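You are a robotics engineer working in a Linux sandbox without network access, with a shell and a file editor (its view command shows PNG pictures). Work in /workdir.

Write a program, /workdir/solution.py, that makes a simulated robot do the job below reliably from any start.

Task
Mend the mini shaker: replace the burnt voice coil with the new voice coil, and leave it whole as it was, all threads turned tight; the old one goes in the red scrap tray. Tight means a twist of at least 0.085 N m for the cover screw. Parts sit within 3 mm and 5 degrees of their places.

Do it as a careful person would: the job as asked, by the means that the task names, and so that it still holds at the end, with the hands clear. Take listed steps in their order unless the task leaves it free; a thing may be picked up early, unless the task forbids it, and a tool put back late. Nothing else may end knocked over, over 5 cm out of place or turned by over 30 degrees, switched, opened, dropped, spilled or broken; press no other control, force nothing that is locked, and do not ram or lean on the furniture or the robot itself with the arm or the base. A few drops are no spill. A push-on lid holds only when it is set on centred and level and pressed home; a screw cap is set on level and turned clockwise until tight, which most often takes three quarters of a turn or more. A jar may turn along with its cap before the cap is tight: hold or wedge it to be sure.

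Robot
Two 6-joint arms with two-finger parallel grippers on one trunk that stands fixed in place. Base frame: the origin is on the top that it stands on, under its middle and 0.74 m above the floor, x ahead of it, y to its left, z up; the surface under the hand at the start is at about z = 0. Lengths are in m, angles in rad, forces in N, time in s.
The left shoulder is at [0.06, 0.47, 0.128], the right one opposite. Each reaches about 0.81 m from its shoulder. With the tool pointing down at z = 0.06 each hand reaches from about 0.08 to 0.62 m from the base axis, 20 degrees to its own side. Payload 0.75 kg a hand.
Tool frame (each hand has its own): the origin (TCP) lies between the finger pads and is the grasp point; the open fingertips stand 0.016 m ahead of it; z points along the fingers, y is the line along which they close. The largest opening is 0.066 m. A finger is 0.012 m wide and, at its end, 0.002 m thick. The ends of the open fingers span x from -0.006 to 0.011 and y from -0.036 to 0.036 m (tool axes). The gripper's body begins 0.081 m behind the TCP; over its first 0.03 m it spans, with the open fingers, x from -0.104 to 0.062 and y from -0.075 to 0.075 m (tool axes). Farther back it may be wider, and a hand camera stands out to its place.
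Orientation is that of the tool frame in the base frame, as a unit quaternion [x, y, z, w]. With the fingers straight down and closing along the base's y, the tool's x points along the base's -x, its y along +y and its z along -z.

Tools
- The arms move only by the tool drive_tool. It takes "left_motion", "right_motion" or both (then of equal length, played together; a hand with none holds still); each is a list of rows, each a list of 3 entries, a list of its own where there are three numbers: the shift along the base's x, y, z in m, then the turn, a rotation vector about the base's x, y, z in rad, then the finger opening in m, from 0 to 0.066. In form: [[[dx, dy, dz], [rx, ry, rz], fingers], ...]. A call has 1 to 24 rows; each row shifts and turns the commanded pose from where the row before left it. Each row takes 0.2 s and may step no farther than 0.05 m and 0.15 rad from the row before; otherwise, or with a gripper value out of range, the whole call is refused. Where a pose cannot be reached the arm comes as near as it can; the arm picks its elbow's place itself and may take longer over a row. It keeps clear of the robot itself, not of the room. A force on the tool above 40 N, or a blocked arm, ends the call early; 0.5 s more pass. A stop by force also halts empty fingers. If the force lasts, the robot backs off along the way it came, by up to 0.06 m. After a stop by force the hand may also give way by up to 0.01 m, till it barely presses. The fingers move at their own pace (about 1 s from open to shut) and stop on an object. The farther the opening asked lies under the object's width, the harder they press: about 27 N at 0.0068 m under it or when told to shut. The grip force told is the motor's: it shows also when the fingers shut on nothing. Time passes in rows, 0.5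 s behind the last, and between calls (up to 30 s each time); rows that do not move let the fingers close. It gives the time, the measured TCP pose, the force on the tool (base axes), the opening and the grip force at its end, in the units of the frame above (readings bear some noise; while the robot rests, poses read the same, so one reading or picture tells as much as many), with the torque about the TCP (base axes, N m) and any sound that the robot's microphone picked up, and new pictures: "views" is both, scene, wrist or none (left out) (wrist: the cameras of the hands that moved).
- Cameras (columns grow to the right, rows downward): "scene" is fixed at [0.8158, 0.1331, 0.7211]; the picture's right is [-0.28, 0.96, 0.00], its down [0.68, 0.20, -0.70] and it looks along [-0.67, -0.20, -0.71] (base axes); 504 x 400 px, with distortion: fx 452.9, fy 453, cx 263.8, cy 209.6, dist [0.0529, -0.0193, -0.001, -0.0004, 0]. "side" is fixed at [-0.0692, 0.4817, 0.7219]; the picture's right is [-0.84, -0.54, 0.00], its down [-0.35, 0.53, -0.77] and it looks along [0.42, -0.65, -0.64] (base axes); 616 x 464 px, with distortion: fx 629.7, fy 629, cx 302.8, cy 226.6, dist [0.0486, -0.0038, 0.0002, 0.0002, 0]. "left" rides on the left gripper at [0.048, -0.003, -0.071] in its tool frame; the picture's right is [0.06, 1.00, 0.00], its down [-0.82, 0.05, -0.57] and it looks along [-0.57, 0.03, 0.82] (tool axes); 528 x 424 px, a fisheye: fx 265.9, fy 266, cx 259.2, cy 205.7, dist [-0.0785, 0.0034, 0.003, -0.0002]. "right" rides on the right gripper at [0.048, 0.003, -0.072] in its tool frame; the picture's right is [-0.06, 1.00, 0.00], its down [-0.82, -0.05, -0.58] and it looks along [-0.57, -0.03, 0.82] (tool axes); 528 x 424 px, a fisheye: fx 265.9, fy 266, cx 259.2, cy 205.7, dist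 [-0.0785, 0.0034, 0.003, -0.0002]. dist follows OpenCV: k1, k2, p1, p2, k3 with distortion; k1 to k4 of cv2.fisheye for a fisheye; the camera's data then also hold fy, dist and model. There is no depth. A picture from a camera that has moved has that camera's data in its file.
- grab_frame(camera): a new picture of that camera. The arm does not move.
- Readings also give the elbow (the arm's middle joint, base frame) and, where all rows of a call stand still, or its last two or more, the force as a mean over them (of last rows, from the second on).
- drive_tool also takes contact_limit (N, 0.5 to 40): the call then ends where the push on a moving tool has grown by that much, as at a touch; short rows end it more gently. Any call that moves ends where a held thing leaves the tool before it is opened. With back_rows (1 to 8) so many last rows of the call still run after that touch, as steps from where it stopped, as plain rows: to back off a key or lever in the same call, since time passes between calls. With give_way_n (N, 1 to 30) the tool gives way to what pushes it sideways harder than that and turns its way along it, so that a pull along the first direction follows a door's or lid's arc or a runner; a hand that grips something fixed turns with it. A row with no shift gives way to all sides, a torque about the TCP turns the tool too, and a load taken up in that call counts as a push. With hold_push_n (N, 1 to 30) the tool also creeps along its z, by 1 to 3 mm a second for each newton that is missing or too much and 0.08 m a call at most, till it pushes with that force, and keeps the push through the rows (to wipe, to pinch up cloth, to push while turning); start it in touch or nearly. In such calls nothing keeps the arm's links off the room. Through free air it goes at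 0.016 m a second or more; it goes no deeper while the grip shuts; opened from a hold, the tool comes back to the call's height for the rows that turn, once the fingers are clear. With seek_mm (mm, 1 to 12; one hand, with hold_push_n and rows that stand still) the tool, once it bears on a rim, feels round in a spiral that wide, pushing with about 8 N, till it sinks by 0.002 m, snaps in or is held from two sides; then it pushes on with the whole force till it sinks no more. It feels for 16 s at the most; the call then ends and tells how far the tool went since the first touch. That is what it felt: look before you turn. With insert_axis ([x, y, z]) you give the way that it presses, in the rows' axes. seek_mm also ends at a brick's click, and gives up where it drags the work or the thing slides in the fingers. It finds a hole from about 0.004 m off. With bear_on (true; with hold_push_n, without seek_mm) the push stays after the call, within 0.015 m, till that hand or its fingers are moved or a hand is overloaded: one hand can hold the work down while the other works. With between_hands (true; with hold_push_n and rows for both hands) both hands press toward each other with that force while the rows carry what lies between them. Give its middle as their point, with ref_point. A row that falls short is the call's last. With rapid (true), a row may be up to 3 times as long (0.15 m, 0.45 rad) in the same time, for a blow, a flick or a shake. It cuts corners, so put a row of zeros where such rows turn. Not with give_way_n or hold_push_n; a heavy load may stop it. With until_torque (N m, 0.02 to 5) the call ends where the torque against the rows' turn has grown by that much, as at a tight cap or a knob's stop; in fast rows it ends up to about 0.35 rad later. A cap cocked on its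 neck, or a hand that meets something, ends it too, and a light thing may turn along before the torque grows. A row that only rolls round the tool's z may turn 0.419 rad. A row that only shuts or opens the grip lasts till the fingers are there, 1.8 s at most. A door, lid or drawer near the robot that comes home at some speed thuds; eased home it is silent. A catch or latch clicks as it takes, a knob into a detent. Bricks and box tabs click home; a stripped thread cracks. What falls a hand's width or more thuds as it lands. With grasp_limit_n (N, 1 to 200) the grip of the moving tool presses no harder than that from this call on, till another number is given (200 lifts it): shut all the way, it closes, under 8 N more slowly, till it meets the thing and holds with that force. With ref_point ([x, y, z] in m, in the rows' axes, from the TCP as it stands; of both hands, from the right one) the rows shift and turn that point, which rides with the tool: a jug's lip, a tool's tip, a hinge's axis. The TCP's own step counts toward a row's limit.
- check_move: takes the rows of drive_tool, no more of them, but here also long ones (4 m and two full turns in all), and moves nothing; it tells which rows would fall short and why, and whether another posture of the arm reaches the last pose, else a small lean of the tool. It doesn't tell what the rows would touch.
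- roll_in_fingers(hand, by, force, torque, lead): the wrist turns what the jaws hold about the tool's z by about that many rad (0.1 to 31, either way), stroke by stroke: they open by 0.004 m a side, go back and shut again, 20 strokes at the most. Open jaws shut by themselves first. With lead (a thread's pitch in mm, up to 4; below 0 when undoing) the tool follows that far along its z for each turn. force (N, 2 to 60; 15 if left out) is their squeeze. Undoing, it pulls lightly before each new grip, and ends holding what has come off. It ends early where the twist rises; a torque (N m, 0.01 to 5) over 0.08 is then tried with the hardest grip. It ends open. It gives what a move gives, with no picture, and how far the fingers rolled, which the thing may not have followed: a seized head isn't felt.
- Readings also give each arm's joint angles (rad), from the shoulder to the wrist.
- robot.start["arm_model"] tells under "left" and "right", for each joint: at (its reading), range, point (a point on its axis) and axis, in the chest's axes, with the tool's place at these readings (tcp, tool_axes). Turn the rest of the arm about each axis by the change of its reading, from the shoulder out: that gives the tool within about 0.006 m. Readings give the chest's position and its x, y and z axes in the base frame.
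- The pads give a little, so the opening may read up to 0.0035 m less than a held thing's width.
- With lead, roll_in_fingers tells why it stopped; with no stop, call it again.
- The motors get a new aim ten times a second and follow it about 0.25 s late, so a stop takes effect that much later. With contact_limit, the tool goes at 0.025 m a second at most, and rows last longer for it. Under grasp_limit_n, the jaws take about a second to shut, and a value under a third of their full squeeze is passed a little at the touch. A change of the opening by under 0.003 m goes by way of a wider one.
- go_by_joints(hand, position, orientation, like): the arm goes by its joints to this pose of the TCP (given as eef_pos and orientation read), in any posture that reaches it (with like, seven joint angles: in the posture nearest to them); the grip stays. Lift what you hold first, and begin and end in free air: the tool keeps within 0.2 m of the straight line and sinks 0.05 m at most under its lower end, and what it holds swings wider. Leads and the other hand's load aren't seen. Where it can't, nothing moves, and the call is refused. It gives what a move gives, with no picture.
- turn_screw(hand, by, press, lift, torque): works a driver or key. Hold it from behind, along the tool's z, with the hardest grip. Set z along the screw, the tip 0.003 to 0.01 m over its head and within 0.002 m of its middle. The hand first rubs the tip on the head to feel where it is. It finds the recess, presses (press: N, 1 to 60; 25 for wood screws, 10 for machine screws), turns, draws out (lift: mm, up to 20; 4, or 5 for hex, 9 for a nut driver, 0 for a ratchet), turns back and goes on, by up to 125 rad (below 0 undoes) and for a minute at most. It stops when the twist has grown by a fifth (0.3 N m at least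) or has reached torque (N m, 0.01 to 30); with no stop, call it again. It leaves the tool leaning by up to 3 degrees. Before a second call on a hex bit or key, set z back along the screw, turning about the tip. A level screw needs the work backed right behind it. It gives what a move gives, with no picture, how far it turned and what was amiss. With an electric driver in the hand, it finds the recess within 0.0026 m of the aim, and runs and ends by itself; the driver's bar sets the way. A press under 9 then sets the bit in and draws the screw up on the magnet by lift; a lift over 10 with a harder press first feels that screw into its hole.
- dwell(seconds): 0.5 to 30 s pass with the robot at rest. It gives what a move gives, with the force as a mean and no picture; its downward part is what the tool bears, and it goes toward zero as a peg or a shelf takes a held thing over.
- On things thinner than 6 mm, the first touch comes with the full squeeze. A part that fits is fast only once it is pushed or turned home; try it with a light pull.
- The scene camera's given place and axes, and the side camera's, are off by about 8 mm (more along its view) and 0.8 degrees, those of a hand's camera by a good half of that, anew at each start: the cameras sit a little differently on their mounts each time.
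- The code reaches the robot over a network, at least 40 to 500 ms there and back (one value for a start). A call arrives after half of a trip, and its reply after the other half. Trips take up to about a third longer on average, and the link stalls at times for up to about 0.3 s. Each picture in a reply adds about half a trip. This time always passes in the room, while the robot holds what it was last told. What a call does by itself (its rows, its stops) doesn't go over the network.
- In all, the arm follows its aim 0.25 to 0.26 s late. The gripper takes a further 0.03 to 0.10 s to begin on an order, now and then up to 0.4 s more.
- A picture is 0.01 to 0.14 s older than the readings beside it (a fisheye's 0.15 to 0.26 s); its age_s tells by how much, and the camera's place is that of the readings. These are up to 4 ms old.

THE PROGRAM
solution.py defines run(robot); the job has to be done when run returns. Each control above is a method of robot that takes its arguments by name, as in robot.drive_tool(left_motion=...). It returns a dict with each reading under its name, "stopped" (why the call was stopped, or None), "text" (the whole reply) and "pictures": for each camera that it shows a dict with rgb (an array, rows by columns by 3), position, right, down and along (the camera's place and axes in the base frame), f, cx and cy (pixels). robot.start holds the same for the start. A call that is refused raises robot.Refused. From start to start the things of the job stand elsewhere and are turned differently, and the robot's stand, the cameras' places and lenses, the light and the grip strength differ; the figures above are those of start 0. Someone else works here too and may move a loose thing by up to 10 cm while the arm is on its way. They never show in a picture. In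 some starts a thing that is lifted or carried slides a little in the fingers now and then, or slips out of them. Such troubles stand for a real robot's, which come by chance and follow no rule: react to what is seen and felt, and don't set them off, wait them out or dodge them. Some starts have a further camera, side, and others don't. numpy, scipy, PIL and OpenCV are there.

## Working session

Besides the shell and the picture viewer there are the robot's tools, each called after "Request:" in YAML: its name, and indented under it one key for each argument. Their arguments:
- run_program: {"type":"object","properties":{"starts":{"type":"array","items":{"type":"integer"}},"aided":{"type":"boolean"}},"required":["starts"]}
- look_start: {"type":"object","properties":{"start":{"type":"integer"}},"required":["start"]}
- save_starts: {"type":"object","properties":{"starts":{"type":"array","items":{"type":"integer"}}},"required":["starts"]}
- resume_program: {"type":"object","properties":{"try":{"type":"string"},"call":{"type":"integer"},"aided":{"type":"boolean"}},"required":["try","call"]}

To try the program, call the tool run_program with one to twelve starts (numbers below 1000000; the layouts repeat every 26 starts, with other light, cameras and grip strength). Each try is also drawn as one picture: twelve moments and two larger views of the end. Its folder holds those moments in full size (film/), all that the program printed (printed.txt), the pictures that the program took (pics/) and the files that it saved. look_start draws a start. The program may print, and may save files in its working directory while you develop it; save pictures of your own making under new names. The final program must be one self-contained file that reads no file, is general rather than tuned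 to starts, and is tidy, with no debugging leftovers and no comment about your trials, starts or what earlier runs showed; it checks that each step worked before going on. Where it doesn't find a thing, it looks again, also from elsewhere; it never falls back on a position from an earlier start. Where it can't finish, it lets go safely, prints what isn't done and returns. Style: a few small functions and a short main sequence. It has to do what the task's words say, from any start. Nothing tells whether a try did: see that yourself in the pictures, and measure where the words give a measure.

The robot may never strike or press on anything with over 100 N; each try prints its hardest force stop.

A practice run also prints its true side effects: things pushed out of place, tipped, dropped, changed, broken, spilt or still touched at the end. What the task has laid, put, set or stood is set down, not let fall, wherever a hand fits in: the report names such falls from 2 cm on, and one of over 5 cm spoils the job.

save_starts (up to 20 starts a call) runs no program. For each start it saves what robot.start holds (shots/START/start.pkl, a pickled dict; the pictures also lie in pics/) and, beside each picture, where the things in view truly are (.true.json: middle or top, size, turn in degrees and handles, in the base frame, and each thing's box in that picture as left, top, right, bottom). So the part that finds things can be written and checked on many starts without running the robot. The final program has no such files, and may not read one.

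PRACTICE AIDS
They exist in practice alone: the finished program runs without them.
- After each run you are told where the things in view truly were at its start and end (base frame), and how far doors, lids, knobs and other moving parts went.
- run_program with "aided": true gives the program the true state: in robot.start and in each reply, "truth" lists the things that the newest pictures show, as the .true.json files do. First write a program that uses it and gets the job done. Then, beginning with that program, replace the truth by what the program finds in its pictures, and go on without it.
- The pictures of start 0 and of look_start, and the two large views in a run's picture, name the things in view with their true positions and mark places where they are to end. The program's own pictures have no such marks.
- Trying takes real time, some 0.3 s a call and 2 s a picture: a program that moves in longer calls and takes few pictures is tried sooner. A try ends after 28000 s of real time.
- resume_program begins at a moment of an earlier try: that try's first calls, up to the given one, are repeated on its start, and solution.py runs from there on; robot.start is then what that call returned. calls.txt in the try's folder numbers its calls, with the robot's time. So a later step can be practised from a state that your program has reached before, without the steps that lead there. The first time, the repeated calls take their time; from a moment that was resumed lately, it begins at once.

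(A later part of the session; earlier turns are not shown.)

```bash
cd /workdir && cat src/hand.py
```

```text
# ---------------------------------------------------------------- one hand

WIDE = 0.066
FIRM, STRETCH = 0.565, 0.602  # how far the wrist is taken from the shoulder for fine work, and at most
BENT, STRAIGHT = 0.3, 0.12  # how far the wrist is kept bent in plans, and at least; a straight one can't be steered
FINGER = np.array([[.03, .05, -.028], [.01718, .0212, -.0285], [.00853, .00033, .01647], [-.00131, -.00008, .01544],
                   [-.02719, .00722, -.05456]])  # a shut finger's outline as the camera sees it, in the tool frame
GIRTH = np.array([[-.0165, -.002, .009, .003], [.028, -.018, .018, .022],
                  [.06, -.028, .03, .045]])  # a finger, so far behind the TCP: its least x, most x and thickness
BOXES = np.array([[[-.03, -.075, -.095], [.03, .075, -.06]], [[-.104, -.028, -.15], [.03, .028, -.081]],
                  [[0, -.02, -.1], [.065, .02, -.058]]])  # the fingers' rail, the wrist with its bracket, and the camera
BULK = np.vstack([FINGER[2:4]] + [[x, 0, z] for box in BOXES for x in box[:, 0] for z in box[:, 2]])
PAD = np.array([0.003, 0.0, 0.009])  # the point between the pads that is put on a thing
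TIPS = np.array([0.0033, 0.0, 0.016])
SHOULDER, ROLL = np.eye(6)[[1, 5]]
NOISE = np.repeat([0.03, 3.0], 3)  # the variance of a pose's reading, over that of a joint's
TOUCH = 6.0  # a push that the joints' friction alone seldom shows
PLAY = np.array([0.001, 0.0115, 0.006, 0.0, 0.0, 0.0])  # half the joints' dead bands


class Trouble(Exception):
    pass


class Hand:
    """An arm with its camera. Poses are true ones: the readings, corrected by what the camera has seen."""

    def __init__(self, robot, side):
        self.robot, self.side = robot, side
        self.chain = Chain(robot.start, side)
        self.offsets, self.fix = np.zeros(6), np.eye(4)
        self.wrist = apply(inv(self.chain.tool), self.chain.points[4])
        self.sag, self.play, self.grip = np.zeros(6), PLAY, WIDE
        self.pitch = 0.0  # the tool's, when it last took a thing
        self.read(robot.start)
        self.command = self.chain.forward(self.q)
        self.mount = self.told_mount = inv(self.command) @ View(robot.start["pictures"][side]).frame
        self.mounts = []  # what each picture says of the mount, until the hand is calibrated

    def read(self, reply):
        self.width = reply[self.side + "_gripper_width"]
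        self.q = np.array(reply[self.side + "_joint angles"])[self.chain.used]
        tool, jacobian = self.chain.jacobian(self.q)
        self.push = reply[self.side + "_contact_force"][2]  # upward
        self.twist = -tool[:3, 2] @ reply[self.side + "_wrist_torque"]  # against a clockwise turn
        told = pose(reply[self.side + "_eef_pos"], Rotation.from_quat(reply[self.side + "_orientation"]).as_matrix())
        self.q += jacobian.T @ np.linalg.solve(jacobian @ jacobian.T + np.diag(NOISE), gap(told, tool))
        return reply

    @property
    def at(self):
        return self.fix @ self.chain.forward(self.q + self.offsets)

    @property
    def slack(self):
        """How far each joint's command is ahead of the joint, its sag aside."""
        return self.chain.inverse(self.command, self.q) - self.q - self.sag

    def heading(self, point):
        return np.arctan2(*(np.asarray(point) - self.chain.shoulder)[1::-1])

    def outward(self, point):
        """The axis about which the fingers swing away from the shoulder there."""
        return rot(UP * self.heading(point)) @ [0, -1, 0]

    def distance(self, point):
        return np.hypot(*(np.asarray(point) - self.chain.shoulder)[:2])

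    def joints_for(self, target, seed=None, stretch=STRETCH, bend=STRAIGHT):
        """The joint readings at which the tool is truly at target, or None if it can't get there."""
        target = inv(self.fix) @ target
        if np.linalg.norm(apply(target, self.wrist) - self.chain.shoulder) > stretch:
            return None
        if seed is None:
            seed = np.array([self.heading(target[:3, 3]) * self.chain.axes[0, 2], 0.3, 1.1, 0.0, 1.6, 0.0])
        q = self.chain.inverse(target, seed + self.offsets)
        if np.abs(gap(target, self.chain.forward(q))).max() > 1e-5 or q[4] < bend:
            return None
        q = wrap(q - self.offsets)
        return q if (q > self.chain.limits[:, 0] + 0.04).all() and (q < self.chain.limits[:, 1] - 0.04).all() else None

    def reaches(self, *targets, stretch=STRETCH):
        return all(self.joints_for(target, None, stretch, BENT) is not None for target in targets)

    def leaning(self, target, pivot=None, stretch=STRETCH):
        """Target, leant outward about pivot as little as the arm needs to get there; None if that is too much."""
        pivot = target[:3, 3] if pivot is None else pivot
        leant = (turned(target, pivot, self.outward(pivot) * lean) for lean in np.arange(0, 0.8, 0.025))
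        return next((frame for frame in leant if self.reaches(raised(frame, 0.004), frame, stretch=stretch)), None)

    def jump(self, q):
        """Goes by the joints, which also makes the commanded pose a known one."""
        target = self.chain.forward(q)
        self.read(self.robot.go_by_joints(hand=self.side, position=target[:3, 3].tolist(), like=np.insert(q, 2, 0.0).tolist(),
                                          orientation=Rotation.from_matrix(target[:3, :3]).as_quat().tolist()))
        self.command = target

    def drive(self, steps, grip=None, **options):
        self.grip = self.grip if grip is None else grip
        rows = [[step[:3].tolist(), step[3:].tolist(), float(self.grip)] for step in steps]
        reply = self.read(self.robot.drive_tool(**{self.side + "_motion": rows}, **options))
        if reply["stopped"] or "out of reach" in reply["text"]:
            self.command = self.chain.forward(self.q + self.sag)
            raise Trouble(f"the {self.side} hand was {reply['stopped'] or 'at the end of its reach'}")
        for step in steps:
            self.command = nudge(self.command, step)

    def send(self, aims, grip=None, **options):
        """Commands the joints along aims."""
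        frames = [self.command] + [self.chain.forward(q + self.sag) for q in aims]
        self.drive([gap(after, before) for before, after in zip(frames, frames[1:])], grip, **options)

    def roll(self, angle, **options):
        """Rolls the tool round the middle of the fingertips, which the wrist keeps in its place."""
        aims, count = [self.q + self.slack], int(np.ceil(abs(angle) / 0.41))
        place = apply(self.chain.forward(aims[0]), TIPS)
        for _ in range(count):
            q = aims[-1] + ROLL * self.chain.handed * angle / count
            tool, points, axes = self.chain.links(q)
            tips = apply(tool, TIPS)
            q[3:5] += np.linalg.lstsq(np.cross(axes, tips - points)[3:5].T, place - tips, rcond=None)[0]
            aims.append(q)
        self.send(aims[1:], rapid=True, **options)

    def open_to(self, grip):
        self.drive([np.zeros(6)], grip)
        return self.width

    def move(self, target, stride=0.03, grip=None, free=True, wiggle=True):
        """A straight move, with each joint's dead band taken up first. Through free air, it learns the joints' sag."""
        goal = None if target is None else self.joints_for(target)
        if goal is None:
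            raise Trouble(f"a place is out of the {self.side} hand's reach")
        begin, roll = self.at, ROLL * (goal - self.q)
        whole = gap(self.fix @ self.chain.forward(goal - roll + self.offsets), begin)
        count = int(1 + max(np.linalg.norm(whole[:3]) / stride, (np.linalg.norm(whole[3:]) + abs(roll[5])) / 0.11))
        path, aims, slack = [self.q], [], self.slack
        for k in range(1, count + 1):
            q = self.joints_for(nudge(begin, whole * k / count), path[-1] - roll * (k - 1) / count)
            path.append(path[-1] + (goal - path[-1]) / (count + 1 - k) if q is None else q + roll * k / count)
            change = path[-1] - path[-2]
            slack = np.where(np.abs(change) > 0.0006 / count, np.sign(change) * self.play, np.clip(slack, -self.play, self.play))
            aims += [path[0] + slack] * (k == 1) + [path[-1] + slack]
        aims += [aims[-1] + 0.03 * ROLL, aims[-1]] * wiggle
        for first in range(0, len(aims), 24):
            self.send(aims[first:first + 24], grip)
        if free and self.push > 2 * TOUCH:
            raise Trouble(f"the {self.side} hand has met something")
        if free:
            self.learn(self.q - path[0], slack)

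    def learn(self, change, slack):
        """Puts the dead bands right after a move: a long one shifts them, a short one only the edge that it met."""
        moved = (np.sign(change) == np.sign(slack)) & (np.abs(change) > 0.003)
        side = np.sign(np.where(moved, slack, self.slack))
        error = self.slack - np.where(moved, slack, np.clip(self.slack, -self.play, self.play))
        if np.abs(change[1:3]).max() > 0.1:
            self.sag = self.sag + error
        else:
            self.sag, self.play = self.sag + error / 2, np.clip(self.play + side * error / 2, 0, 2 * PLAY)

    def relax(self, grip=None):
        self.send([self.q], grip)

    def trim(self, target):
        """Takes out a small sideways miss with the wrist alone, whose joints have next to no dead band."""
        weight = np.array([1, 1, 0.1, 0.02, 0.02, 0.02])
        jacobian = self.chain.jacobian(self.q + self.offsets)[1][:, 3:] * weight[:, None]
        aim = self.q + np.r_[0, 0, 0, np.linalg.lstsq(jacobian, gap(target, self.at) * weight, rcond=None)[0]]
        self.send([aim, aim + 0.03 * ROLL, aim])
        self.sag[3:] += self.slack[3:]

    def settle(self, target, aside=0.0004, height=0.001, tries=7):
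        for _ in range(tries):
            miss = gap(target, self.at)
            if abs(miss[2]) > height or np.hypot(*miss[:2]) > 0.003 or np.linalg.norm(miss[3:]) > 0.02:
                self.move(target, 0.01)
            elif np.hypot(*miss[:2]) > aside or np.abs(self.slack).max() > 0.005:
                self.trim(target)
            else:
                break

    def arched(self, target, height):
        """Target, raised by the shoulder joint alone."""
        point = target[:3, 3]
        return turned(target, self.chain.shoulder, self.outward(point) * height / self.distance(point))

    def lower(self, target):
        """Sinks towards target in short steps, till it is held up or is well past.

        The first steps are made by the shoulder joint alone, which keeps the line best.
        """
        left = lambda: self.at[2, 3] - target[2, 3]
        begin, lever = self.q, self.chain.jacobian(self.q)[1][2, 1]
        top = height = left()
        while left() > -0.002 and left() - height < (0.0015 if self.push > TOUCH else 0.009):
            height = min(height, left()) - 0.002
            if top - left() < 0.006:
                aim = begin + SHOULDER * ((height - top) / lever - np.sign(lever) * self.play)
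                self.send([aim, aim + 0.03 * ROLL, aim])
            else:
                self.move(raised(target, height), free=False)

    def fingers(self, opening=None):
        """The two fingers' outlines in the tool frame."""
        half = FINGER + [0, (self.width if opening is None else opening) / 2, 0]
        return [half * [1, sign, 1] for sign in (-1, 1)]

    def look(self):
        view = View(self.robot.grab_frame(camera=self.side)["pictures"][self.side])
        if self.mounts is not None:
            self.mounts.append(self.find_mount(view))
            self.mount = max(self.mounts, key=lambda found: found[1])[0]
        return self.mask(view)

    def mask(self, view):
        """Gives the picture its true pose, and marks what the fingers hide."""
        view.frame = self.at @ self.mount
        cover = np.zeros(view.hidden.shape, np.uint8)
        for finger, edge in zip(self.fingers(), (-99, 999)):
            line = np.vstack([np.linspace(a, b, 8) for a, b in zip(finger, finger[1:])])
            line = view.pixels(apply(inv(self.mount), line))
            corners = np.vstack([line, [line[-1, 0], 999], [edge, 999], [edge, line[0, 1]]])
            cv2.fillPoly(cover, [np.round(corners).astype(np.int32)], 1)
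        view.hidden |= ndimage.binary_dilation(cover, iterations=2)
        return view

    def find_mount(self, view):
        """Where the camera truly sits on the hand, from the open fingers' edges; and the share of them found."""
        runs = [(1, 0.15, 0.92, 14), (2, 0.18, 0.82, 10), (3, 0.04, 0.7, 18)]
        points, along = [], []
        for finger, sign in zip(self.fingers(), (-1, 1)):
            for k, begin, end, count in runs:
                points.append(finger[k] + np.linspace(begin, end, count)[:, None] * (finger[k + 1] - finger[k]))
                along.append(np.tile(sign * unit(finger[k + 1] - finger[k]), (count, 1)))
        points, along, step = np.vstack(points), np.vstack(along), np.zeros(6)
        seen = lambda step, points: view.pixels(apply(inv(nudge(self.told_mount, step)), points))
        for reach in (32, 20, 12, 6, 3, 2):
            pixels = seen(step, points)
            normals = unit(seen(step, points + 1e-4 * along) - pixels)[:, ::-1] * [1, -1]
            offset, strength = find_edges(view, pixels, normals, np.full((len(points), 3), -0.4), reach)
            misfit = lambda step: np.r_[(((seen(step, points) - pixels) * normals).sum(1) - offset) * (strength > 0.4),
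                                        step / np.repeat([0.004, 0.005], 3) * 0.15]
            result = least_squares(misfit, step, loss="cauchy", f_scale=max(0.4, reach / 5), x_scale=1e-3)
            step = result.x
        return nudge(self.told_mount, step), np.mean((strength > 0.4) & (np.abs(result.fun[:-6]) < 0.7))

    def calibrate(self, sightings, anchor):
        """Finds the joints' offsets from sightings (joint readings, pose in the camera's axes) of one level thing.

        With an anchor, the hand's poses are then reckoned so that the thing stands there. Gives the thing's pose.
        """
        middle, sightings = pose(UP * 0.06), [(q, self.mount @ seen) for q, seen in sightings]
        spot = lambda values: upright([values[6], values[7], 0], values[8])

        def misfit(values):
            misses = [gap(self.chain.forward(q + values[:6]) @ seen @ middle, spot(values) @ middle) for q, seen in sightings]
            return np.r_[(misses / np.repeat([0.0007, 0.006], 3)).ravel(), values[:6] / 0.03]

        first = self.chain.forward(sightings[0][0]) @ sightings[0][1]
        values = least_squares(misfit, np.r_[self.offsets, first[:2, 3], yaw_of(first)], loss="soft_l1", x_scale=0.01).x
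        self.offsets = values[:6]
        self.fix = np.eye(4) if anchor is None else anchor @ inv(spot(values))
        return self.fix @ spot(values)
```

```bash
cd /workdir && cat src/bench.py src/main.py
```

```text
# ---------------------------------------------------------------- finding things and getting about

ROUGH = np.array([0.012, 0.012, 0.012, 0.06, 0.06, 0.15])  # how far off a pose may be before a picture is fitted
FRESH = np.array([0.005, 0.005, 0.005, 0.02, 0.02, 0.08])
CLOSE = np.array([0.0015, 0.0015, 0.0007, 0.003, 0.003, 0.02])
LEVEL = CLOSE * [1, 1, 0.1, 0.3, 0.3, 1]
SLID = np.array([0.004, 0.0007, 0.003, 0.02, 0.06, 0.03])  # likewise, in the fingers and in the tool's axes
SLANTED = np.array([0.005, 0.005, 0.005, 0.12, 0.12, 0.12])  # likewise, for a thing that doesn't stand upright
OVER = 0.124  # higher than anything on the bench
LEVELS = np.array([0.0, 0.008, DECK])  # of the mat, the spares board and the cover
BACK = 0.45  # beyond this, the bench is left alone
LOOKOUTS = [(0.2, 0.4), (0.2, 0.13), (0.29, 0.1), (0.37, 0.13), (0.36, 0.34)]  # for the left hand; the first is also its rest
GROUND = np.moveaxis(np.mgrid[0.05:0.6:0.005, -0.6:0.6:0.005, 0:1][..., 0], 0, -1)
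POST = np.vstack([Drum(0, 0, 0.09, low, low + 0.02, None).edges(UP, 0.01)[0] for low in np.arange(4) * 0.04])


def vantage(hand, point, distance, swing=0.0, pitch=0.0):
    """A tool pose from which the hand's camera has the point in plain view."""
    back = hand.mount[:3, 3] + max(distance, OVER + 0.089 - point[2]) * np.array([-0.26, 0, 0.966])
    return hand.leaning(hanging(point, hand.heading(point) + swing, pitch) @ pose(-back), point)


def lookout(hand, x, y, height=0.25):
    return hanging([x, y * np.sign(hand.chain.shoulder[1]), height])


def bare_mat(view):
    """For each cell of GROUND: 1 if it shows as bare mat, -1 if as something else, 0 if not at all."""
    pixels = view.project(GROUND)
    shade = view.sample(pixels, cv2.blur(view.rgb, (4, 4))) / MAT
    plain = (shade.max(-1) < 1.13 * shade.min(-1)) & (shade[..., 1] > np.maximum(0.97 * shade.mean(-1), 0.45))
    return np.where(plain, 1, -1) * (view.shows(pixels) & (view.sample(pixels, view.glare.astype(np.float32)) < 0.5))


class Bench:
    """The two hands, and what they have seen of the things."""

    def __init__(self, robot):
        self.right, self.left = self.hands = [Hand(robot, side) for side in ("right", "left")]
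        self.shaker = Thing("shaker", BODY, dark, 0.0, 0.076, np.pi)
        self.cover = Thing("cover", COVER, white, 0.067, 0.091, np.pi, pinch=0.0855, width=0.0355, gate=0.0153)
        self.ring = Thing("flexure ring", RING, warm(0.62, 0.95), 0.062, 0.0823, np.pi / 3, 0.077, 0.0181, gate=0.041)
        self.old_coil = voice_coil("burnt coil", BURNT, SOOT, dark)
        self.new_coil = voice_coil("new coil", COPPER, DULL_COPPER, warm(0.15, 0.9))
        self.tray = Thing("scrap tray", TRAY, warm(-0.3, 0.2), 0.0, 0.03, np.pi)
        self.key = Thing("hex key", KEY, warm(0.2, 0.6), 0.0, 0.11, np.pi, pinch=0.1005, width=0.0148, gate=0.032)
        self.key.stances = [upright(UP * level, yaw) for level in (0, HEAD_TOP - 0.004 - KEY_TIP) for yaw in np.arange(12) * np.pi / 12]
        self.holder = Thing("key's holder", HOLDER, wooden, 0.0, 0.04)
        self.screws = [cover_screw() for _ in SIDES]
        for part in (self.cover, self.ring, self.old_coil):
            part.local, part.carrier = np.eye(4), self.shaker
        for screw, side in zip(self.screws, SIDES):
            screw.local, screw.carrier = pose([side * SCREW_X, 0, 0]), self.cover
        self.holder.local, self.holder.carrier = np.eye(4), self.key
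        self.things = [self.shaker, self.cover, self.ring, self.old_coil, self.new_coil, self.tray, self.key,
                       self.holder] + self.screws
        self.fixtures = np.vstack([GROUND.reshape(-1, 3) - 0.002 * UP, POST * [0.7, 0.7, 1]]
                                  + [POST + hand.chain.shoulder * [1, 1, 0] for hand in self.hands])
        self.busy, self.bare = None, None

    def fit(self, view, thing, frame, spread, axes=np.eye(3)):
        """The thing's pose near frame as the picture has it, and the share of its edges that show there."""
        camera, solids, riders, others = inv(view.frame), thing.fallen if lies(frame) else thing.solids, [], []
        for other in self.things:
            if other is self.cover and other.carrier is thing:
                solids = solids + other.solids
            elif other.on(thing) is not None:
                riders += [(other.solids, other.on(thing))] * (other is not thing)
            elif other.at is not None:
                others.append((other.solids, camera @ other.at))
        slanted = frame[2, 2] < 0.9 and thing.carrier is None
        centre = inv(frame) @ pose(apply(frame, UP * thing.middle), axes)
        spread = np.maximum(spread, SLANTED) if slanted and thing not in self.screws else spread
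        fitted, share = fit_pose(view, solids, camera @ frame, spread, centre, riders, others)
        frame = view.frame @ fitted
        sight, drops = apply(frame, UP * thing.middle) - view.frame[:3, 3], LEVELS - thing.bottom(frame)
        drop = min(drops, key=abs)
        return pose(sight / sight[2] * drop) @ frame if slanted and (drops[0] > 0 or abs(drop) < 0.006) else frame, share

    def track(self, view, thing, spread=FRESH, axes=np.eye(3), sunk=0.0):
        """Whether the thing shows about where it was, or sunk by so much; if so, its pose is put right."""
        frame, share = self.fit(view, thing, raised(thing.at, -sunk), spread, axes)
        found = share > (THERE if np.linalg.norm(apply(frame, UP * thing.middle) - thing.point()) < 0.003 else FOUND)
        if found:
            thing.set(frame, thing.carrier)
        return found

    def spot(self, view, thing, spread=FRESH):
        """Whether the thing shows anywhere in the picture; if so, its pose is put right."""
        others = [(other.solids, inv(view.frame) @ other.at) for other in self.around(thing)]
        plausible = lambda frame: self.plausible(view, thing, frame, others)
        fits = (self.fit(view, thing, frame, spread) for frame in islice(filter(plausible, guesses(view, thing, others)), 6))
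        frame, share = max((fit for fit in fits if plausible(fit[0])), key=lambda fit: fit[1], default=(None, 0))
        if share > FOUND / 2:
            frame, share = self.fit(view, thing, frame, spread)
        if share > SURE:
            if thing.period and thing.at is not None:
                frame = frame @ upright((0, 0, 0), thing.period * round((yaw_of(thing.at) - yaw_of(frame)) / thing.period))
            thing.set(frame)
        return share > SURE

    def plausible(self, view, thing, frame, others):
        """Whether the thing, at frame, would rest on the working part of the bench or on the shaker, and in plain view."""
        point, seen = apply(frame, UP * thing.middle), inv(view.frame) @ frame
        edges = lambda others: len(outline(view, thing.solids, seen, others)[0])
        return 0.03 < point[0] < 0.52 and abs(point[1]) < 0.6 and min(hand.distance(point) for hand in self.hands) > 0.14 \
            and (thing.bottom(frame) < 0.02 or thing is self.key or np.hypot(*(point - self.shaker.point())[:2]) < 0.037) \
            and unit(view.frame[:3, 3] - point)[2] > 0.6 and view.shows(view.pixels(apply(seen, thing.skin))).mean() > 0.75 \
            and edges(others) > 0.6 * edges([])

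    def around(self, carrier):
        """The things of known place that neither are the carrier nor ride on it."""
        return [thing for thing in self.things if thing.at is not None and thing.on(carrier) is None]

    def held(self, hand):
        return next((thing for thing in self.things if thing.carrier is hand), None)

    def clear(self, tool, taken):
        """Whether a gripper at that pose keeps off everything but the thing that it is open for.

        Its body also has to keep well over whatever lies on the mat, the more so towards the bench's back.
        """
        litter = GROUND[~self.bare]
        litter = np.vstack([litter + 0.012 * UP, litter + np.outer(np.maximum(litter[:, 0] - BACK, 0.03), UP)])
        points = [apply(thing.at, thing.skin) for thing in self.around(taken) if thing not in self.screws]
        points = apply(inv(tool), np.vstack(points + [self.fixtures]))
        near = np.vstack([points, apply(inv(tool), litter)])
        near = near[np.abs(near).max(-1) < 0.16, None]
        x, y, z = points[np.abs(points[:, 2] + 0.021) < 0.039].T
        least, most, thick = (np.interp(-z, GIRTH[:, 0], column) for column in GIRTH.T[1:])
        beyond = np.abs(y) - taken.opening / 2
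        return not (((near > BOXES[:, 0] - 0.004) & (near < BOXES[:, 1] + 0.004)).all(-1).any()
                    or np.any((np.max([least - x, x - most, beyond - thick], 0) < taken.room) & (beyond > -0.012)))

    def go(self, hand, target, grip=None):
        """Takes the hand to target, over whatever stands in the way and with the other hand at rest."""
        if self.busy not in (None, hand):
            self.rest(self.busy)
        self.busy = hand
        if target is None:
            raise Trouble(f"a place is out of the {hand.side} hand's reach")
        step = gap(target, hand.at)
        if np.hypot(*step[:2]) > 0.012 or np.linalg.norm(step[3:]) > 0.2:
            height = self.headroom(hand, target)
            for frame, opening in ((hand.at, None), (target, grip)):
                if frame[2, 3] < height - 0.003:
                    hand.move(hand.leaning(raised(frame, height - frame[2, 3])), grip=opening, wiggle=False)
        hand.move(target, grip=grip)

    def rest(self, hand):
        self.busy = hand
        self.go(hand, lookout(hand, *LOOKOUTS[0]))
        self.busy = None

    def headroom(self, hand, target):
        """How high the tool has to pass on its way to target."""
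        held = self.held(hand)
        bulk = BULK if held is None else np.vstack([BULK, apply(held.local, held.skin)])
        hang = -(bulk @ np.c_[hand.at[2, :3], target[2, :3]]).min()
        if held is None:
            return OVER + hang
        way, top = np.linspace(hand.at[:2, 3], target[:2, 3], 20), 0.04
        sweep = 0.1 + 0.15 * max(abs(hand.at[2, 0]), abs(target[2, 0]))
        for thing in self.around(hand):
            if np.linalg.norm(way - thing.point()[:2], axis=1).min() < thing.radius + sweep:
                top = max(top, thing.point(thing.top)[2])
        return top + 0.02 + hang

    def views(self, hands, heights=(0.25, 0.14)):
        """Pictures from each lookout of these hands in turn."""
        for height, hand, place in product(heights, hands, LOOKOUTS):
            if height > 0.2 or not self.held(hand):
                self.go(hand, lookout(hand, *place, height), None if self.held(hand) else WIDE)
                yield hand.look()

    def nearest(self, thing):
        """The hands, the one nearest to the thing first."""
        return self.hands if thing.at is None else sorted(self.hands, key=lambda hand: hand.distance(thing.point()))

    def seek(self, thing, views):
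        """Goes through the pictures till one shows the thing."""
        if not any(self.spot(view, thing) for view in views):
            raise Trouble(f"the {thing.name} can't be found")

    def inspect(self, thing, hand):
        """A close picture that shows the thing where it was, or near there; None if there is none."""
        for swing in (0.0, 0.9, -0.9, 0.0):
            self.go(hand, vantage(hand, thing.point(thing.top), 0.12 + thing.radius / 2, swing), WIDE)
            view = hand.look()
            if self.track(view, thing):
                return view
            self.spot(view, thing)
        return None

    def find(self, thing, hand=None):
        """Gives a good picture of the thing, seeking it over the bench if it isn't where it was."""
        lookouts = self.views(self.nearest(thing))
        while thing.at is None or not (close := self.inspect(thing, hand or self.nearest(thing)[0])):
            self.seek(thing, lookouts)
        return close

    def survey(self, *missing):
        """Looks over the whole bench, for these things and for bare mat."""
        votes = 0
        for view in self.views(self.hands, [0.25]):
            votes += bare_mat(view)
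            missing = [thing for thing in missing if not self.spot(view, thing)]
        self.bare = (votes > 0) & (GROUND[..., 0] < BACK)

    def wake(self):
        """Finds the shaker, and each hand's own errors from pictures of it."""
        for hand in self.hands:
            hand.jump(hand.joints_for(lookout(hand, *LOOKOUTS[0])))
        if not any(self.spot(view, self.shaker, ROUGH) for view in self.views(self.hands)):
            raise Trouble("the shaker can't be found")
        anchor = None
        for hand in self.nearest(self.shaker):
            anchor = self.calibrate(hand, anchor)

    def calibrate(self, hand, anchor):
        sightings = []
        for stand in [(0.25, 0, 0), (0.26, 0, 0.5), (0.19, 1.2, 0), (0.19, -1.2, 0), (0.16, 0, 0)] * 2:
            self.go(hand, vantage(hand, self.shaker.point(0.07), *stand), WIDE)
            view = hand.look()
            if (sightings and self.track(view, self.shaker, 2 * FRESH)) or self.spot(view, self.shaker, ROUGH):
                sightings.append((hand.q, inv(view.frame) @ self.shaker.at))
                self.shaker.set(hand.calibrate(sightings, anchor))
            if len(sightings) == 5:
                hand.mounts = None
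                return self.shaker.at
        raise Trouble(f"the {hand.side} hand's camera can't make out the shaker")


# ---------------------------------------------------------------- the job

TRIES = 8


def attempt(robot, bench, step, *things):
    """Tries a step till it has worked. Gives whether it has."""
    for tries in range(TRIES):
        try:
            if tries and bench.busy:
                recover(bench)
            step(bench, *things)
            return True
        except (Trouble, robot.Refused) as trouble:
            print(f"Trouble: {trouble}.")
    return False


def withdraw(bench):
    if bench.key.carrier:
        return_key(bench)
    if bench.busy:
        recover(bench)
        bench.rest(bench.busy)


def run(robot):
    bench = Bench(robot)
    first, second = bench.screws
    steps = [("finding the shaker", Bench.wake),
             ("looking over the bench", Bench.survey, bench.key, bench.tray, bench.new_coil),
             ("undoing the first screw", undo, first),
             ("undoing the second screw", undo, second),
             ("taking the cover off", take_off, bench.cover),
             ("taking the flexure ring out", take_off, bench.ring),
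             ("scrapping the burnt coil", bring, bench.old_coil, bench.tray),
             ("fitting the new coil", bring, bench.new_coil, bench.shaker),
             ("fitting the flexure ring", bring, bench.ring, bench.shaker),
             ("fitting the cover", bring, bench.cover, bench.shaker),
             ("running the first screw in", run_in, first),
             ("running the second screw in", run_in, second),
             ("tightening the first screw", tighten, first),
             ("tightening the second screw", tighten, second),
             ("putting the key back", return_key)]
    while steps and attempt(robot, bench, *steps[0][1:]):
        steps.pop(0)
    attempt(robot, bench, withdraw)
    print("Not done: " + ", ".join(step[0] for step in steps) + "." if steps else "The shaker is mended.")
```

```bash
cd /workdir && cat src/screws.py; cat src/dev.py
```

```text
# ---------------------------------------------------------------- the screws

STROKE, STROKES, ASTRIDE = 5.4, 16, 0.018
DOWN, FREE = 0.001, 0.006  # how far a screw stands out when it is near its seat, and when it is off its thread
ALONG = np.array([0.0003, 0.0003, 0.003, 0.001, 0.001, 0.001])  # how far off a screw's pose may be
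SWEEP, PRESS, TIGHT = 0.8, 4.0, 0.15
KEY_PITCHES = (0.55, 0.6, 0.5, 0.65, 0.45, 0.7, 0.75)


class Missing(Trouble):
    pass


def rise(screw):
    return screw.local[2, 3]


def astride(hand, screw, yaw):
    """The tool's pose with the fingertips beside the screw's head."""
    tips = screw.point(0.0777 - rise(screw) / 2)
    return hand.leaning(hanging(tips, yaw) @ pose(-TIPS), tips)


def approach(bench, screw):
    hand = bench.nearest(screw)[0]
    bench.find(bench.shaker, hand)
    bench.go(hand, astride(hand, screw, hand.heading(screw.point())) @ pose(-0.015 * UP), ASTRIDE)
    hand.relax()
    return hand


def face(hand, swing):
    """Rolls the open fingers till they are turned by swing from the arm's heading."""
    angle = wrap(yaw_of(hand.at) - hand.heading(hand.at[:3, 3])) - swing
    if abs(angle) > 0.01:
        hand.roll(angle, until_torque=0.25)


def gauge(bench, hand, screw):
    """How far the screw stands out, as seen from over the middle of the shaker."""
    outward = np.arctan2(*(screw.point() - bench.shaker.point())[1::-1])
    face(hand, np.clip(wrap(outward - hand.heading(screw.point())), -STROKE / 2, STROKE / 2))
    view = hand.look()
    if not bench.track(view, bench.shaker, np.array([1, 1, 0.2, 0.2, 0.2, 1]) * FRESH):
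        raise Trouble("the shaker has been moved")
    fits = [bench.fit(view, screw, raised(screw.at, height - rise(screw)), ALONG) for height in (0.001, 0.003, 0.005)]
    frame, share = max(fits, key=lambda fit: fit[1])
    if share < THERE:
        raise Missing("a cover screw isn't in its hole")
    screw.local[2, 3] = (inv(bench.cover.at) @ frame)[2, 3]
    return rise(screw)


def stroke(hand, screw, angle):
    """Turns the screw with the fingertips."""
    face(hand, angle / 2)
    hand.settle(astride(hand, screw, hand.heading(screw.point()) + angle / 2), 0.0008, 0.0012 + max(rise(screw), 0) / 3)
    if 0.006 < hand.open_to(0.0) < 0.011:
        hand.roll(angle)
    if not 0.006 < hand.width < 0.011:
        raise Trouble("the fingers have lost a cover screw")
    hand.open_to(ASTRIDE)


def spin(bench, screw, angle, near_end, spare):
    """Strokes the screw round till its height has been near the end for so many spare strokes."""
    hand = approach(bench, screw)
    for _ in range(STROKES):
        spare -= near_end(gauge(bench, hand, screw))
        stroke(hand, screw, angle)
        if not spare:
            return hand.move(raised(hand.at, HOVER), 0.01)
    raise Trouble("a cover screw doesn't follow the fingers")


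def undo(bench, screw):
    spin(bench, screw, -STROKE, lambda height: height > FREE - 0.001, 3)


def fetch(bench, screw):
    """Seeks a screw that has jumped out of the cover, and sets it back into its hole."""
    hole = np.r_[screw.local[:2, 3], FREE]
    screw.local = screw.carrier = None
    try:
        bench.survey(screw)
        bench.spot(bench.find(bench.shaker), screw)
        bench.find(screw)
        if not within_reach(bench, screw):
            screw.take_at(*SHANK)
            park(bench, screw)
            screw.take_at(*HEAD)
        bring(bench, screw, bench.shaker, hole)
    finally:
        if screw.carrier in bench.hands:
            recover(bench)
        screw.take_at(*HEAD)
        screw.local, screw.carrier = pose(hole), bench.cover


def run_in(bench, screw):
    """Runs the screw down to its seat, where the fingers may roll off its head."""
    try:
        spin(bench, screw, STROKE, lambda height: height < DOWN, 2)
    except Missing:
        recover(bench)
        fetch(bench, screw)
        raise
    except Trouble:
        if rise(screw) > DOWN:
            raise
        recover(bench)


def keyed(hand, hold, tip, swing):
    """The tool's pose, with the key at hold in it, that has the key upright and its tip at that point."""
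    return facing(pose(tip - UP * KEY_TIP) @ inv(hold), tip, hand.heading(tip) + swing)


def take_key(bench):
    """Takes the key, pitched so that its tip is in the camera's view and both screws are within reach."""
    key = bench.key
    bench.find(key)
    hand = bench.nearest(key)[0]
    swing = np.pi * round((hand.heading(key.point()) - yaw_of(key.at)) / np.pi)
    for stretch, pitch in product((FIRM, STRETCH), KEY_PITCHES):
        hold = inv(gripping(key, key.at, swing, pitch)) @ key.at
        swung = [keyed(hand, hold, screw.point(HEAD_TOP + 0.006), SWEEP) for screw in bench.screws]
        if hand.reaches(*swung, stretch=stretch) and hand.reaches(key.at @ inv(hold)):
            bench.holder.set(bench.holder.at)
            return pick(bench, hand, key, lambda: gripping(key, key.at, swing, pitch))
    raise Trouble("the screws are out of the key's reach")


def find_tip(view, tip):
    """Where the key's tip, standing on the cover near that point, truly is, by the end of its one dark facet; or None."""
    facing = unit((view.frame[:3, 3] - tip) * [1, 1, 0])
    aside, beyond = np.mgrid[-80:81, -80:101] * 1e-4
    ground = tip + aside[..., None] * np.cross(UP, facing) - beyond[..., None] * facing
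    shade = view.sample(view.project(ground + 0.0025 * facing + TAPER * UP)).mean(-1)
    facet = ndimage.gaussian_filter(np.float32((np.abs(aside) > 0.0014) | (beyond < 0)), 6)[50:-50, 50:-50]
    _, likeness, _, (column, row) = cv2.minMaxLoc(cv2.matchTemplate(shade, facet, cv2.TM_CCOEFF_NORMED))
    return ground[row + 30, column + 30] if likeness > 0.75 else None


def feel_tip(bench):
    """Stands the key on the cover to learn just where its tip is. Gives whether that has shown.

    First it is held beside the shaker, where its shaft doesn't mirror the white cover.
    """
    key, shaker, hand = bench.key, bench.shaker, bench.key.carrier
    axes = rot(UP * (hand.heading(shaker.point()) + SWEEP))
    aim = lambda height, aside=0.0: keyed(hand, key.local, shaker.point(DECK + height) + axes @ [-0.028, aside, 0], SWEEP)
    hover(bench, hand, shaker, lambda: aim(0.03, 0.07))
    hand.move(aim(0.03))
    hand.move(aim(0.006), 0.01)
    hand.lower(aim(-0.004))
    hand.relax()
    view = hand.look()
    if not bench.track(view, shaker, LEVEL):
        raise Trouble("the shaker has been moved")
    tip = find_tip(view, np.r_[key.point(KEY_TIP)[:2], shaker.point(DECK)[2]])
    if tip is not None:
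        pinch = key.point(key.pinch)
        frame = turned(key.at, pinch, np.cross(unit(key.point(KEY_TIP) - pinch), unit(tip - pinch)))
        key.set(pose(tip - apply(frame, UP * KEY_TIP)) @ frame, hand)
    hand.move(aim(0.013), 0.005)
    return tip is not None


def swing_key(hand, aim, miss):
    """Swings the key clockwise, lightly pressed into the socket. Gives where it ended, and whether the screw is tight."""
    seat, twists, lead = miss(), [0.0, 0.0], 0.002
    offset = seat - lead * UP
    for swing in np.linspace(SWEEP, -SWEEP, 21)[1:]:
        hand.move(aim(swing, offset), free=False)
        twists.append(hand.twist)
        seat[2], lead = min(seat[2], miss()[2]), np.clip(lead + 0.0002 * (PRESS - hand.push), 0.001, 0.004)
        offset = np.r_[(offset - 0.3 * (miss() - seat))[:2], max(seat[2] - lead, -0.007)]
        if np.mean(twists[-3:]) > TIGHT or np.hypot(*miss()[:2]) > 0.004:
            break
    return swing, np.mean(twists[-3:]) > TIGHT and np.hypot(*miss()[:2]) < 0.003


def tap_key(hand, aim, miss):
    """Taps the key on the screw's head, here and there. Gives whether its tip has sunk into the socket."""
    for aside in SPIRAL:
        hand.settle(hand.arched(aim(SWEEP, aside), 0.004), 0.0005, 0.001)
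        hand.lower(aim(SWEEP, aside))
        if miss()[2] < -0.0002:
            return True
    return False


def tighten(bench, screw):
    """Sets the key into the screw and swings it; afresh, till the twist is there."""
    key = bench.key
    aim = lambda swing, offset: keyed(hand, key.local, screw.point(HEAD_TOP) + offset, swing)
    miss = lambda: key.point(KEY_TIP) - screw.point(HEAD_TOP)
    for _ in range(5):
        if key.carrier is None:
            take_key(bench)
        hand = key.carrier
        if not feel_tip(bench) or apply(key.local, UP * key.pinch)[2] > PAD[2] + 0.007:
            return_key(bench)
            continue
        bench.go(hand, aim(SWEEP, 0.007 * UP))
        swing, tight = swing_key(hand, aim, miss) if tap_key(hand, aim, miss) else (SWEEP, False)
        hand.move(aim(swing + 0.1, miss()), free=False)
        hand.move(aim(swing + 0.1, 0.008 * UP), 0.004, free=False)
        if tight:
            return
    raise Trouble("the key won't take hold in a cover screw")


def return_key(bench):
    key, place = bench.key, Placed(np.eye(4), bench.holder)
    if key.carrier is None and not sits(bench, bench.find(key), key, place):
        take_key(bench)
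    if key.carrier:
        put(bench, key, place)


# ---- development logging
import pickle as _pk, time as _time, traceback as _tb
np.set_printoptions(precision=2, suppress=True, linewidth=180)
LOG = []; DEV = {}; _print = print
def say(*a):
    r = DEV.get('spy')
    with open('say.txt', 'a') as f: _print('[%d %.0f]' % (r.n, r.t) if r else '', *a, file=f)
def mm(g): return np.r_[g[:3]*1e3, np.degrees(g[3:])].round(1)
class Spy:
    def __init__(s, robot):
        s._r = robot; s.start = robot.start; s.Refused = robot.Refused; s.n = 0; s.t = 0; s.truth = robot.start.get('truth', []); DEV['spy'] = s
    def __getattr__(s, name):
        f = getattr(s._r, name)
        def call(*a, **k):
            s.n += 1; r = f(*a, **k); s.t = r.get('time', s.t)
            LOG.append(dict(name=name, args=k, n=s.n, reply={x: y for x, y in r.items() if x != 'pictures'}))
            if r.get('truth'): s.truth = r['truth']
            if r.get('stopped'): say('STOPPED', r['stopped'])
            snd = [l for l in r.get('text', '').split('\n') if 'sound' in l.lower() or 'heard' in l.lower()]
            if snd: say('SOUND', snd)
            return r
        return call
def truth(name): return [(np.round(np.array(t['centre'])*1e3).tolist(), t['yaw'], t['tilt']) for t in DEV['spy'].truth if t['name'] == name and 'centre' in t]
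def _snap(b): return [(t.at if isinstance(t.carrier, Hand) else t.local, b.things.index(t.carrier) if isinstance(t.carrier, Thing) else None) for t in b.things]
_look = Hand.look
def _looked(self, *a, **k):
    v = _look(self, *a, **k); v.n = DEV['spy'].n + DEV.get('base', 0)
    LOG.append(dict(name='look', n=v.n, side=self.side, at=self.at, mount=self.mount, width=self.width, things=_snap(DEV['bench']))); v.entry = LOG[-1]; return v
Hand.look = _looked
_drive = Hand.drive
def _driven(self, steps, grip=None, **k):
    import sys; f = sys._getframe(1); who = []
    while f and len(who) < 6: who.append(f.f_code.co_name); f = f.f_back
    try: return _drive(self, steps, grip, **k)
    finally:
        try: slack = self.slack
        except Exception: slack = np.zeros(6)
        LOG[-1].update(side=self.side, at=self.at, slack=slack, sag=self.sag.copy(), q=self.q.copy(), who=[w for w in who if w not in ('send', 'g', '_lowered')], things=_snap(DEV['bench']), N=DEV['spy'].n + DEV.get('base', 0))
Hand.drive = _driven
_fit = Bench.fit
def _fitted(self, view, thing, frame, spread, *a, **k):
    f, share = _fit(self, view, thing, frame, spread, *a, **k); m = pose(UP * thing.middle)
    LOG.append(dict(name='fit', n=view.n, thing=self.things.index(thing), axes=a, before=frame, after=f, share=share, spread=spread, view=view.frame, things=_snap(self)))
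    say('  fit', thing.name, '%.2f' % share, 'at', (apply(f, UP*thing.middle)*1e3).round(1), 'yaw %.0f tilt %.1f' % (np.degrees(yaw_of(f)), np.degrees(np.arccos(min(1, f[2,2])))), 'moved', mm(gap(f @ m, frame @ m)))
    return f, share
Bench.fit = _fitted
_init = Bench.__init__
def _inited(self, robot): DEV['bench'] = self; _init(self, robot)
Bench.__init__ = _inited
def keep(tag):
    b = DEV['bench']
    objs = b.hands + b.things
    enc = lambda v: ('ref', objs.index(v)) if any(v is o for o in objs) else v
    st = dict(objs=[{k: enc(v) for k, v in o.__dict__.items() if k not in ('robot', 'chain', 'solids', 'fallen', 'skin', 'colour', 'stances', 'standing', 'lying')} for o in objs],
              bench={k: enc(v) for k, v in b.__dict__.items() if k in ('busy', 'bare')}, start={k: v for k, v in DEV['start'].items() if k != 'truth'}, n=DEV['spy'].n + DEV.get('base', 0))
    _pk.dump(st, open(f'state_{tag}.pkl', 'wb')); say('KEPT', tag, st['n'])
def back(robot, path):
    st = _pk.load(open(path, 'rb')); robot.start = DEV['start'] = st['start']; b = Bench(robot); objs = b.hands + b.things; DEV['base'] = st['n']
    dec = lambda v: objs[v[1]] if isinstance(v, tuple) and len(v) == 2 and isinstance(v[0], str) and v[0] == 'ref' else v
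    for o, d in zip(objs, st['objs']): o.__dict__.update({k: dec(v) for k, v in d.items() if k not in ('foot', 'top', 'radius', 'pinch', 'middle', 'gate', 'opening') and not (k == 'width' and isinstance(o, Thing))})
    b.__dict__.update({k: dec(v) for k, v in st['bench'].items()})
    if b.bare is not None: b.bare = np.pad(b.bare, ((0, GROUND.shape[0] - b.bare.shape[0]), ((GROUND.shape[1] - b.bare.shape[1]) // 2,) * 2))
    return b
def dev(main):
    def run(robot):
        DEV['start'] = robot.start; t0 = _time.process_time()
        try: main(Spy(robot))
        except Exception: say(_tb.format_exc()); _print(_tb.format_exc()[-300:])
        finally:
            say('END cpu %.0f' % (_time.process_time() - t0)); _pk.dump(LOG, open('log.pkl', 'wb'))
    return run
def _wrap(name):
    f = globals().get(name)
    if f is None: return
    def g(*a, **k):
        r = f(*a, **k)
        if name != 'plan' or r and a[2] is not None and np.allclose(a[2], a[1].at) and not np.allclose(a[2], a[3]): say(name, *[x.name for x in a if isinstance(x, Thing)], '->', r if name != 'plan' else (r[0].side, np.round(r[1:3], 2), 'to', (r[3][:3, 3] * 1e3).round(), 'yaw %.0f' % np.degrees(bearing(r[3]))))
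        return r
    globals()[name] = g
for _n in ('plan', 'gauge', 'sits', 'pick', 'sink', 'tighten', 'recover', 'lay_out', 'fetch', 'set_down', 'tap_key'): _wrap(_n)
_swing = swing_key
_find_tip = find_tip
def find_tip(view, tip):
    r = _find_tip(view, tip); R = rot(UP * yaw_of(DEV['bench'].right.at)); say('TIP', None if r is None else (R.T @ (r - DEV['bench'].key.point(KEY_TIP)) * 1e3).round(1)); return r
def swing_key(hand, aim, miss):
    T = []; m0 = miss()
    def m(): T.append((DEV['spy'].n, hand.twist, miss()[2], hand.push)); return miss()
    r = _swing(hand, aim, m); T = np.array(sorted({t[0]: t for t in T}.values()))
    say('SWING', np.round(r, 2), 'from', (m0 * 1e3).round(1), 'to', (miss() * 1e3).round(1), '\n    tw', ' '.join('%d' % round(100 * t) for t in T[:, 1]), '\n    z ', ' '.join('%.1f' % (1e3 * t) for t in T[:, 2]), '\n    F ', ' '.join('%d' % round(t) for t in T[:, 3])); return r
_lower = Hand.lower
def _lowered(self, target, *a, **k):
    m = mm(gap(self.at, target)); r = _lower(self, target, *a, **k); say('lowered from', m[:3], 'miss', mm(gap(self.at, target))[:3], 'F %d' % self.push); return r
Hand.lower = _lowered
_attempt = attempt
def print(*a):
    say('PRINT', *a)
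    if not str(a[0]).startswith('Trouble'): _print(*a)
    else: say('   in', ' > '.join(f.name for f in _tb.extract_tb(__import__('sys').exc_info()[2]) if f.name not in ('g', 'attempt', '_driven', '_lowered')))
def attempt(robot, bench, step, *things):
    DEV['step'] = k = DEV.get('step', -1) + 1
    if k < DEV.get('skip', 0) or k in DEV.get('omit', ()) or k > DEV.get('last', 99) and step is not withdraw: return True
    say('STEP', k, step.__name__); r = _attempt(robot, bench, step, *things)
    if r and k < 15: keep(str(k + 1))
    return r
_run = run
def omit(*ks): DEV['omit'] = ks
def last(k): DEV['last'] = k
def resume(run_dir, k):
    """goes on with step k from the state kept in that run"""
    def main(robot):
        b = back(robot, f'/workdir/runs/{run_dir}/state_{k}.pkl'); DEV['skip'] = k
        real = globals()['Bench']
        class Same:
            wake, survey = real.wake, real.survey
            def __new__(cls, robot): globals()['Bench'] = real; return b
        globals()['Bench'] = Same; _run(robot)
    return dev(main)
run = dev(_run)
```

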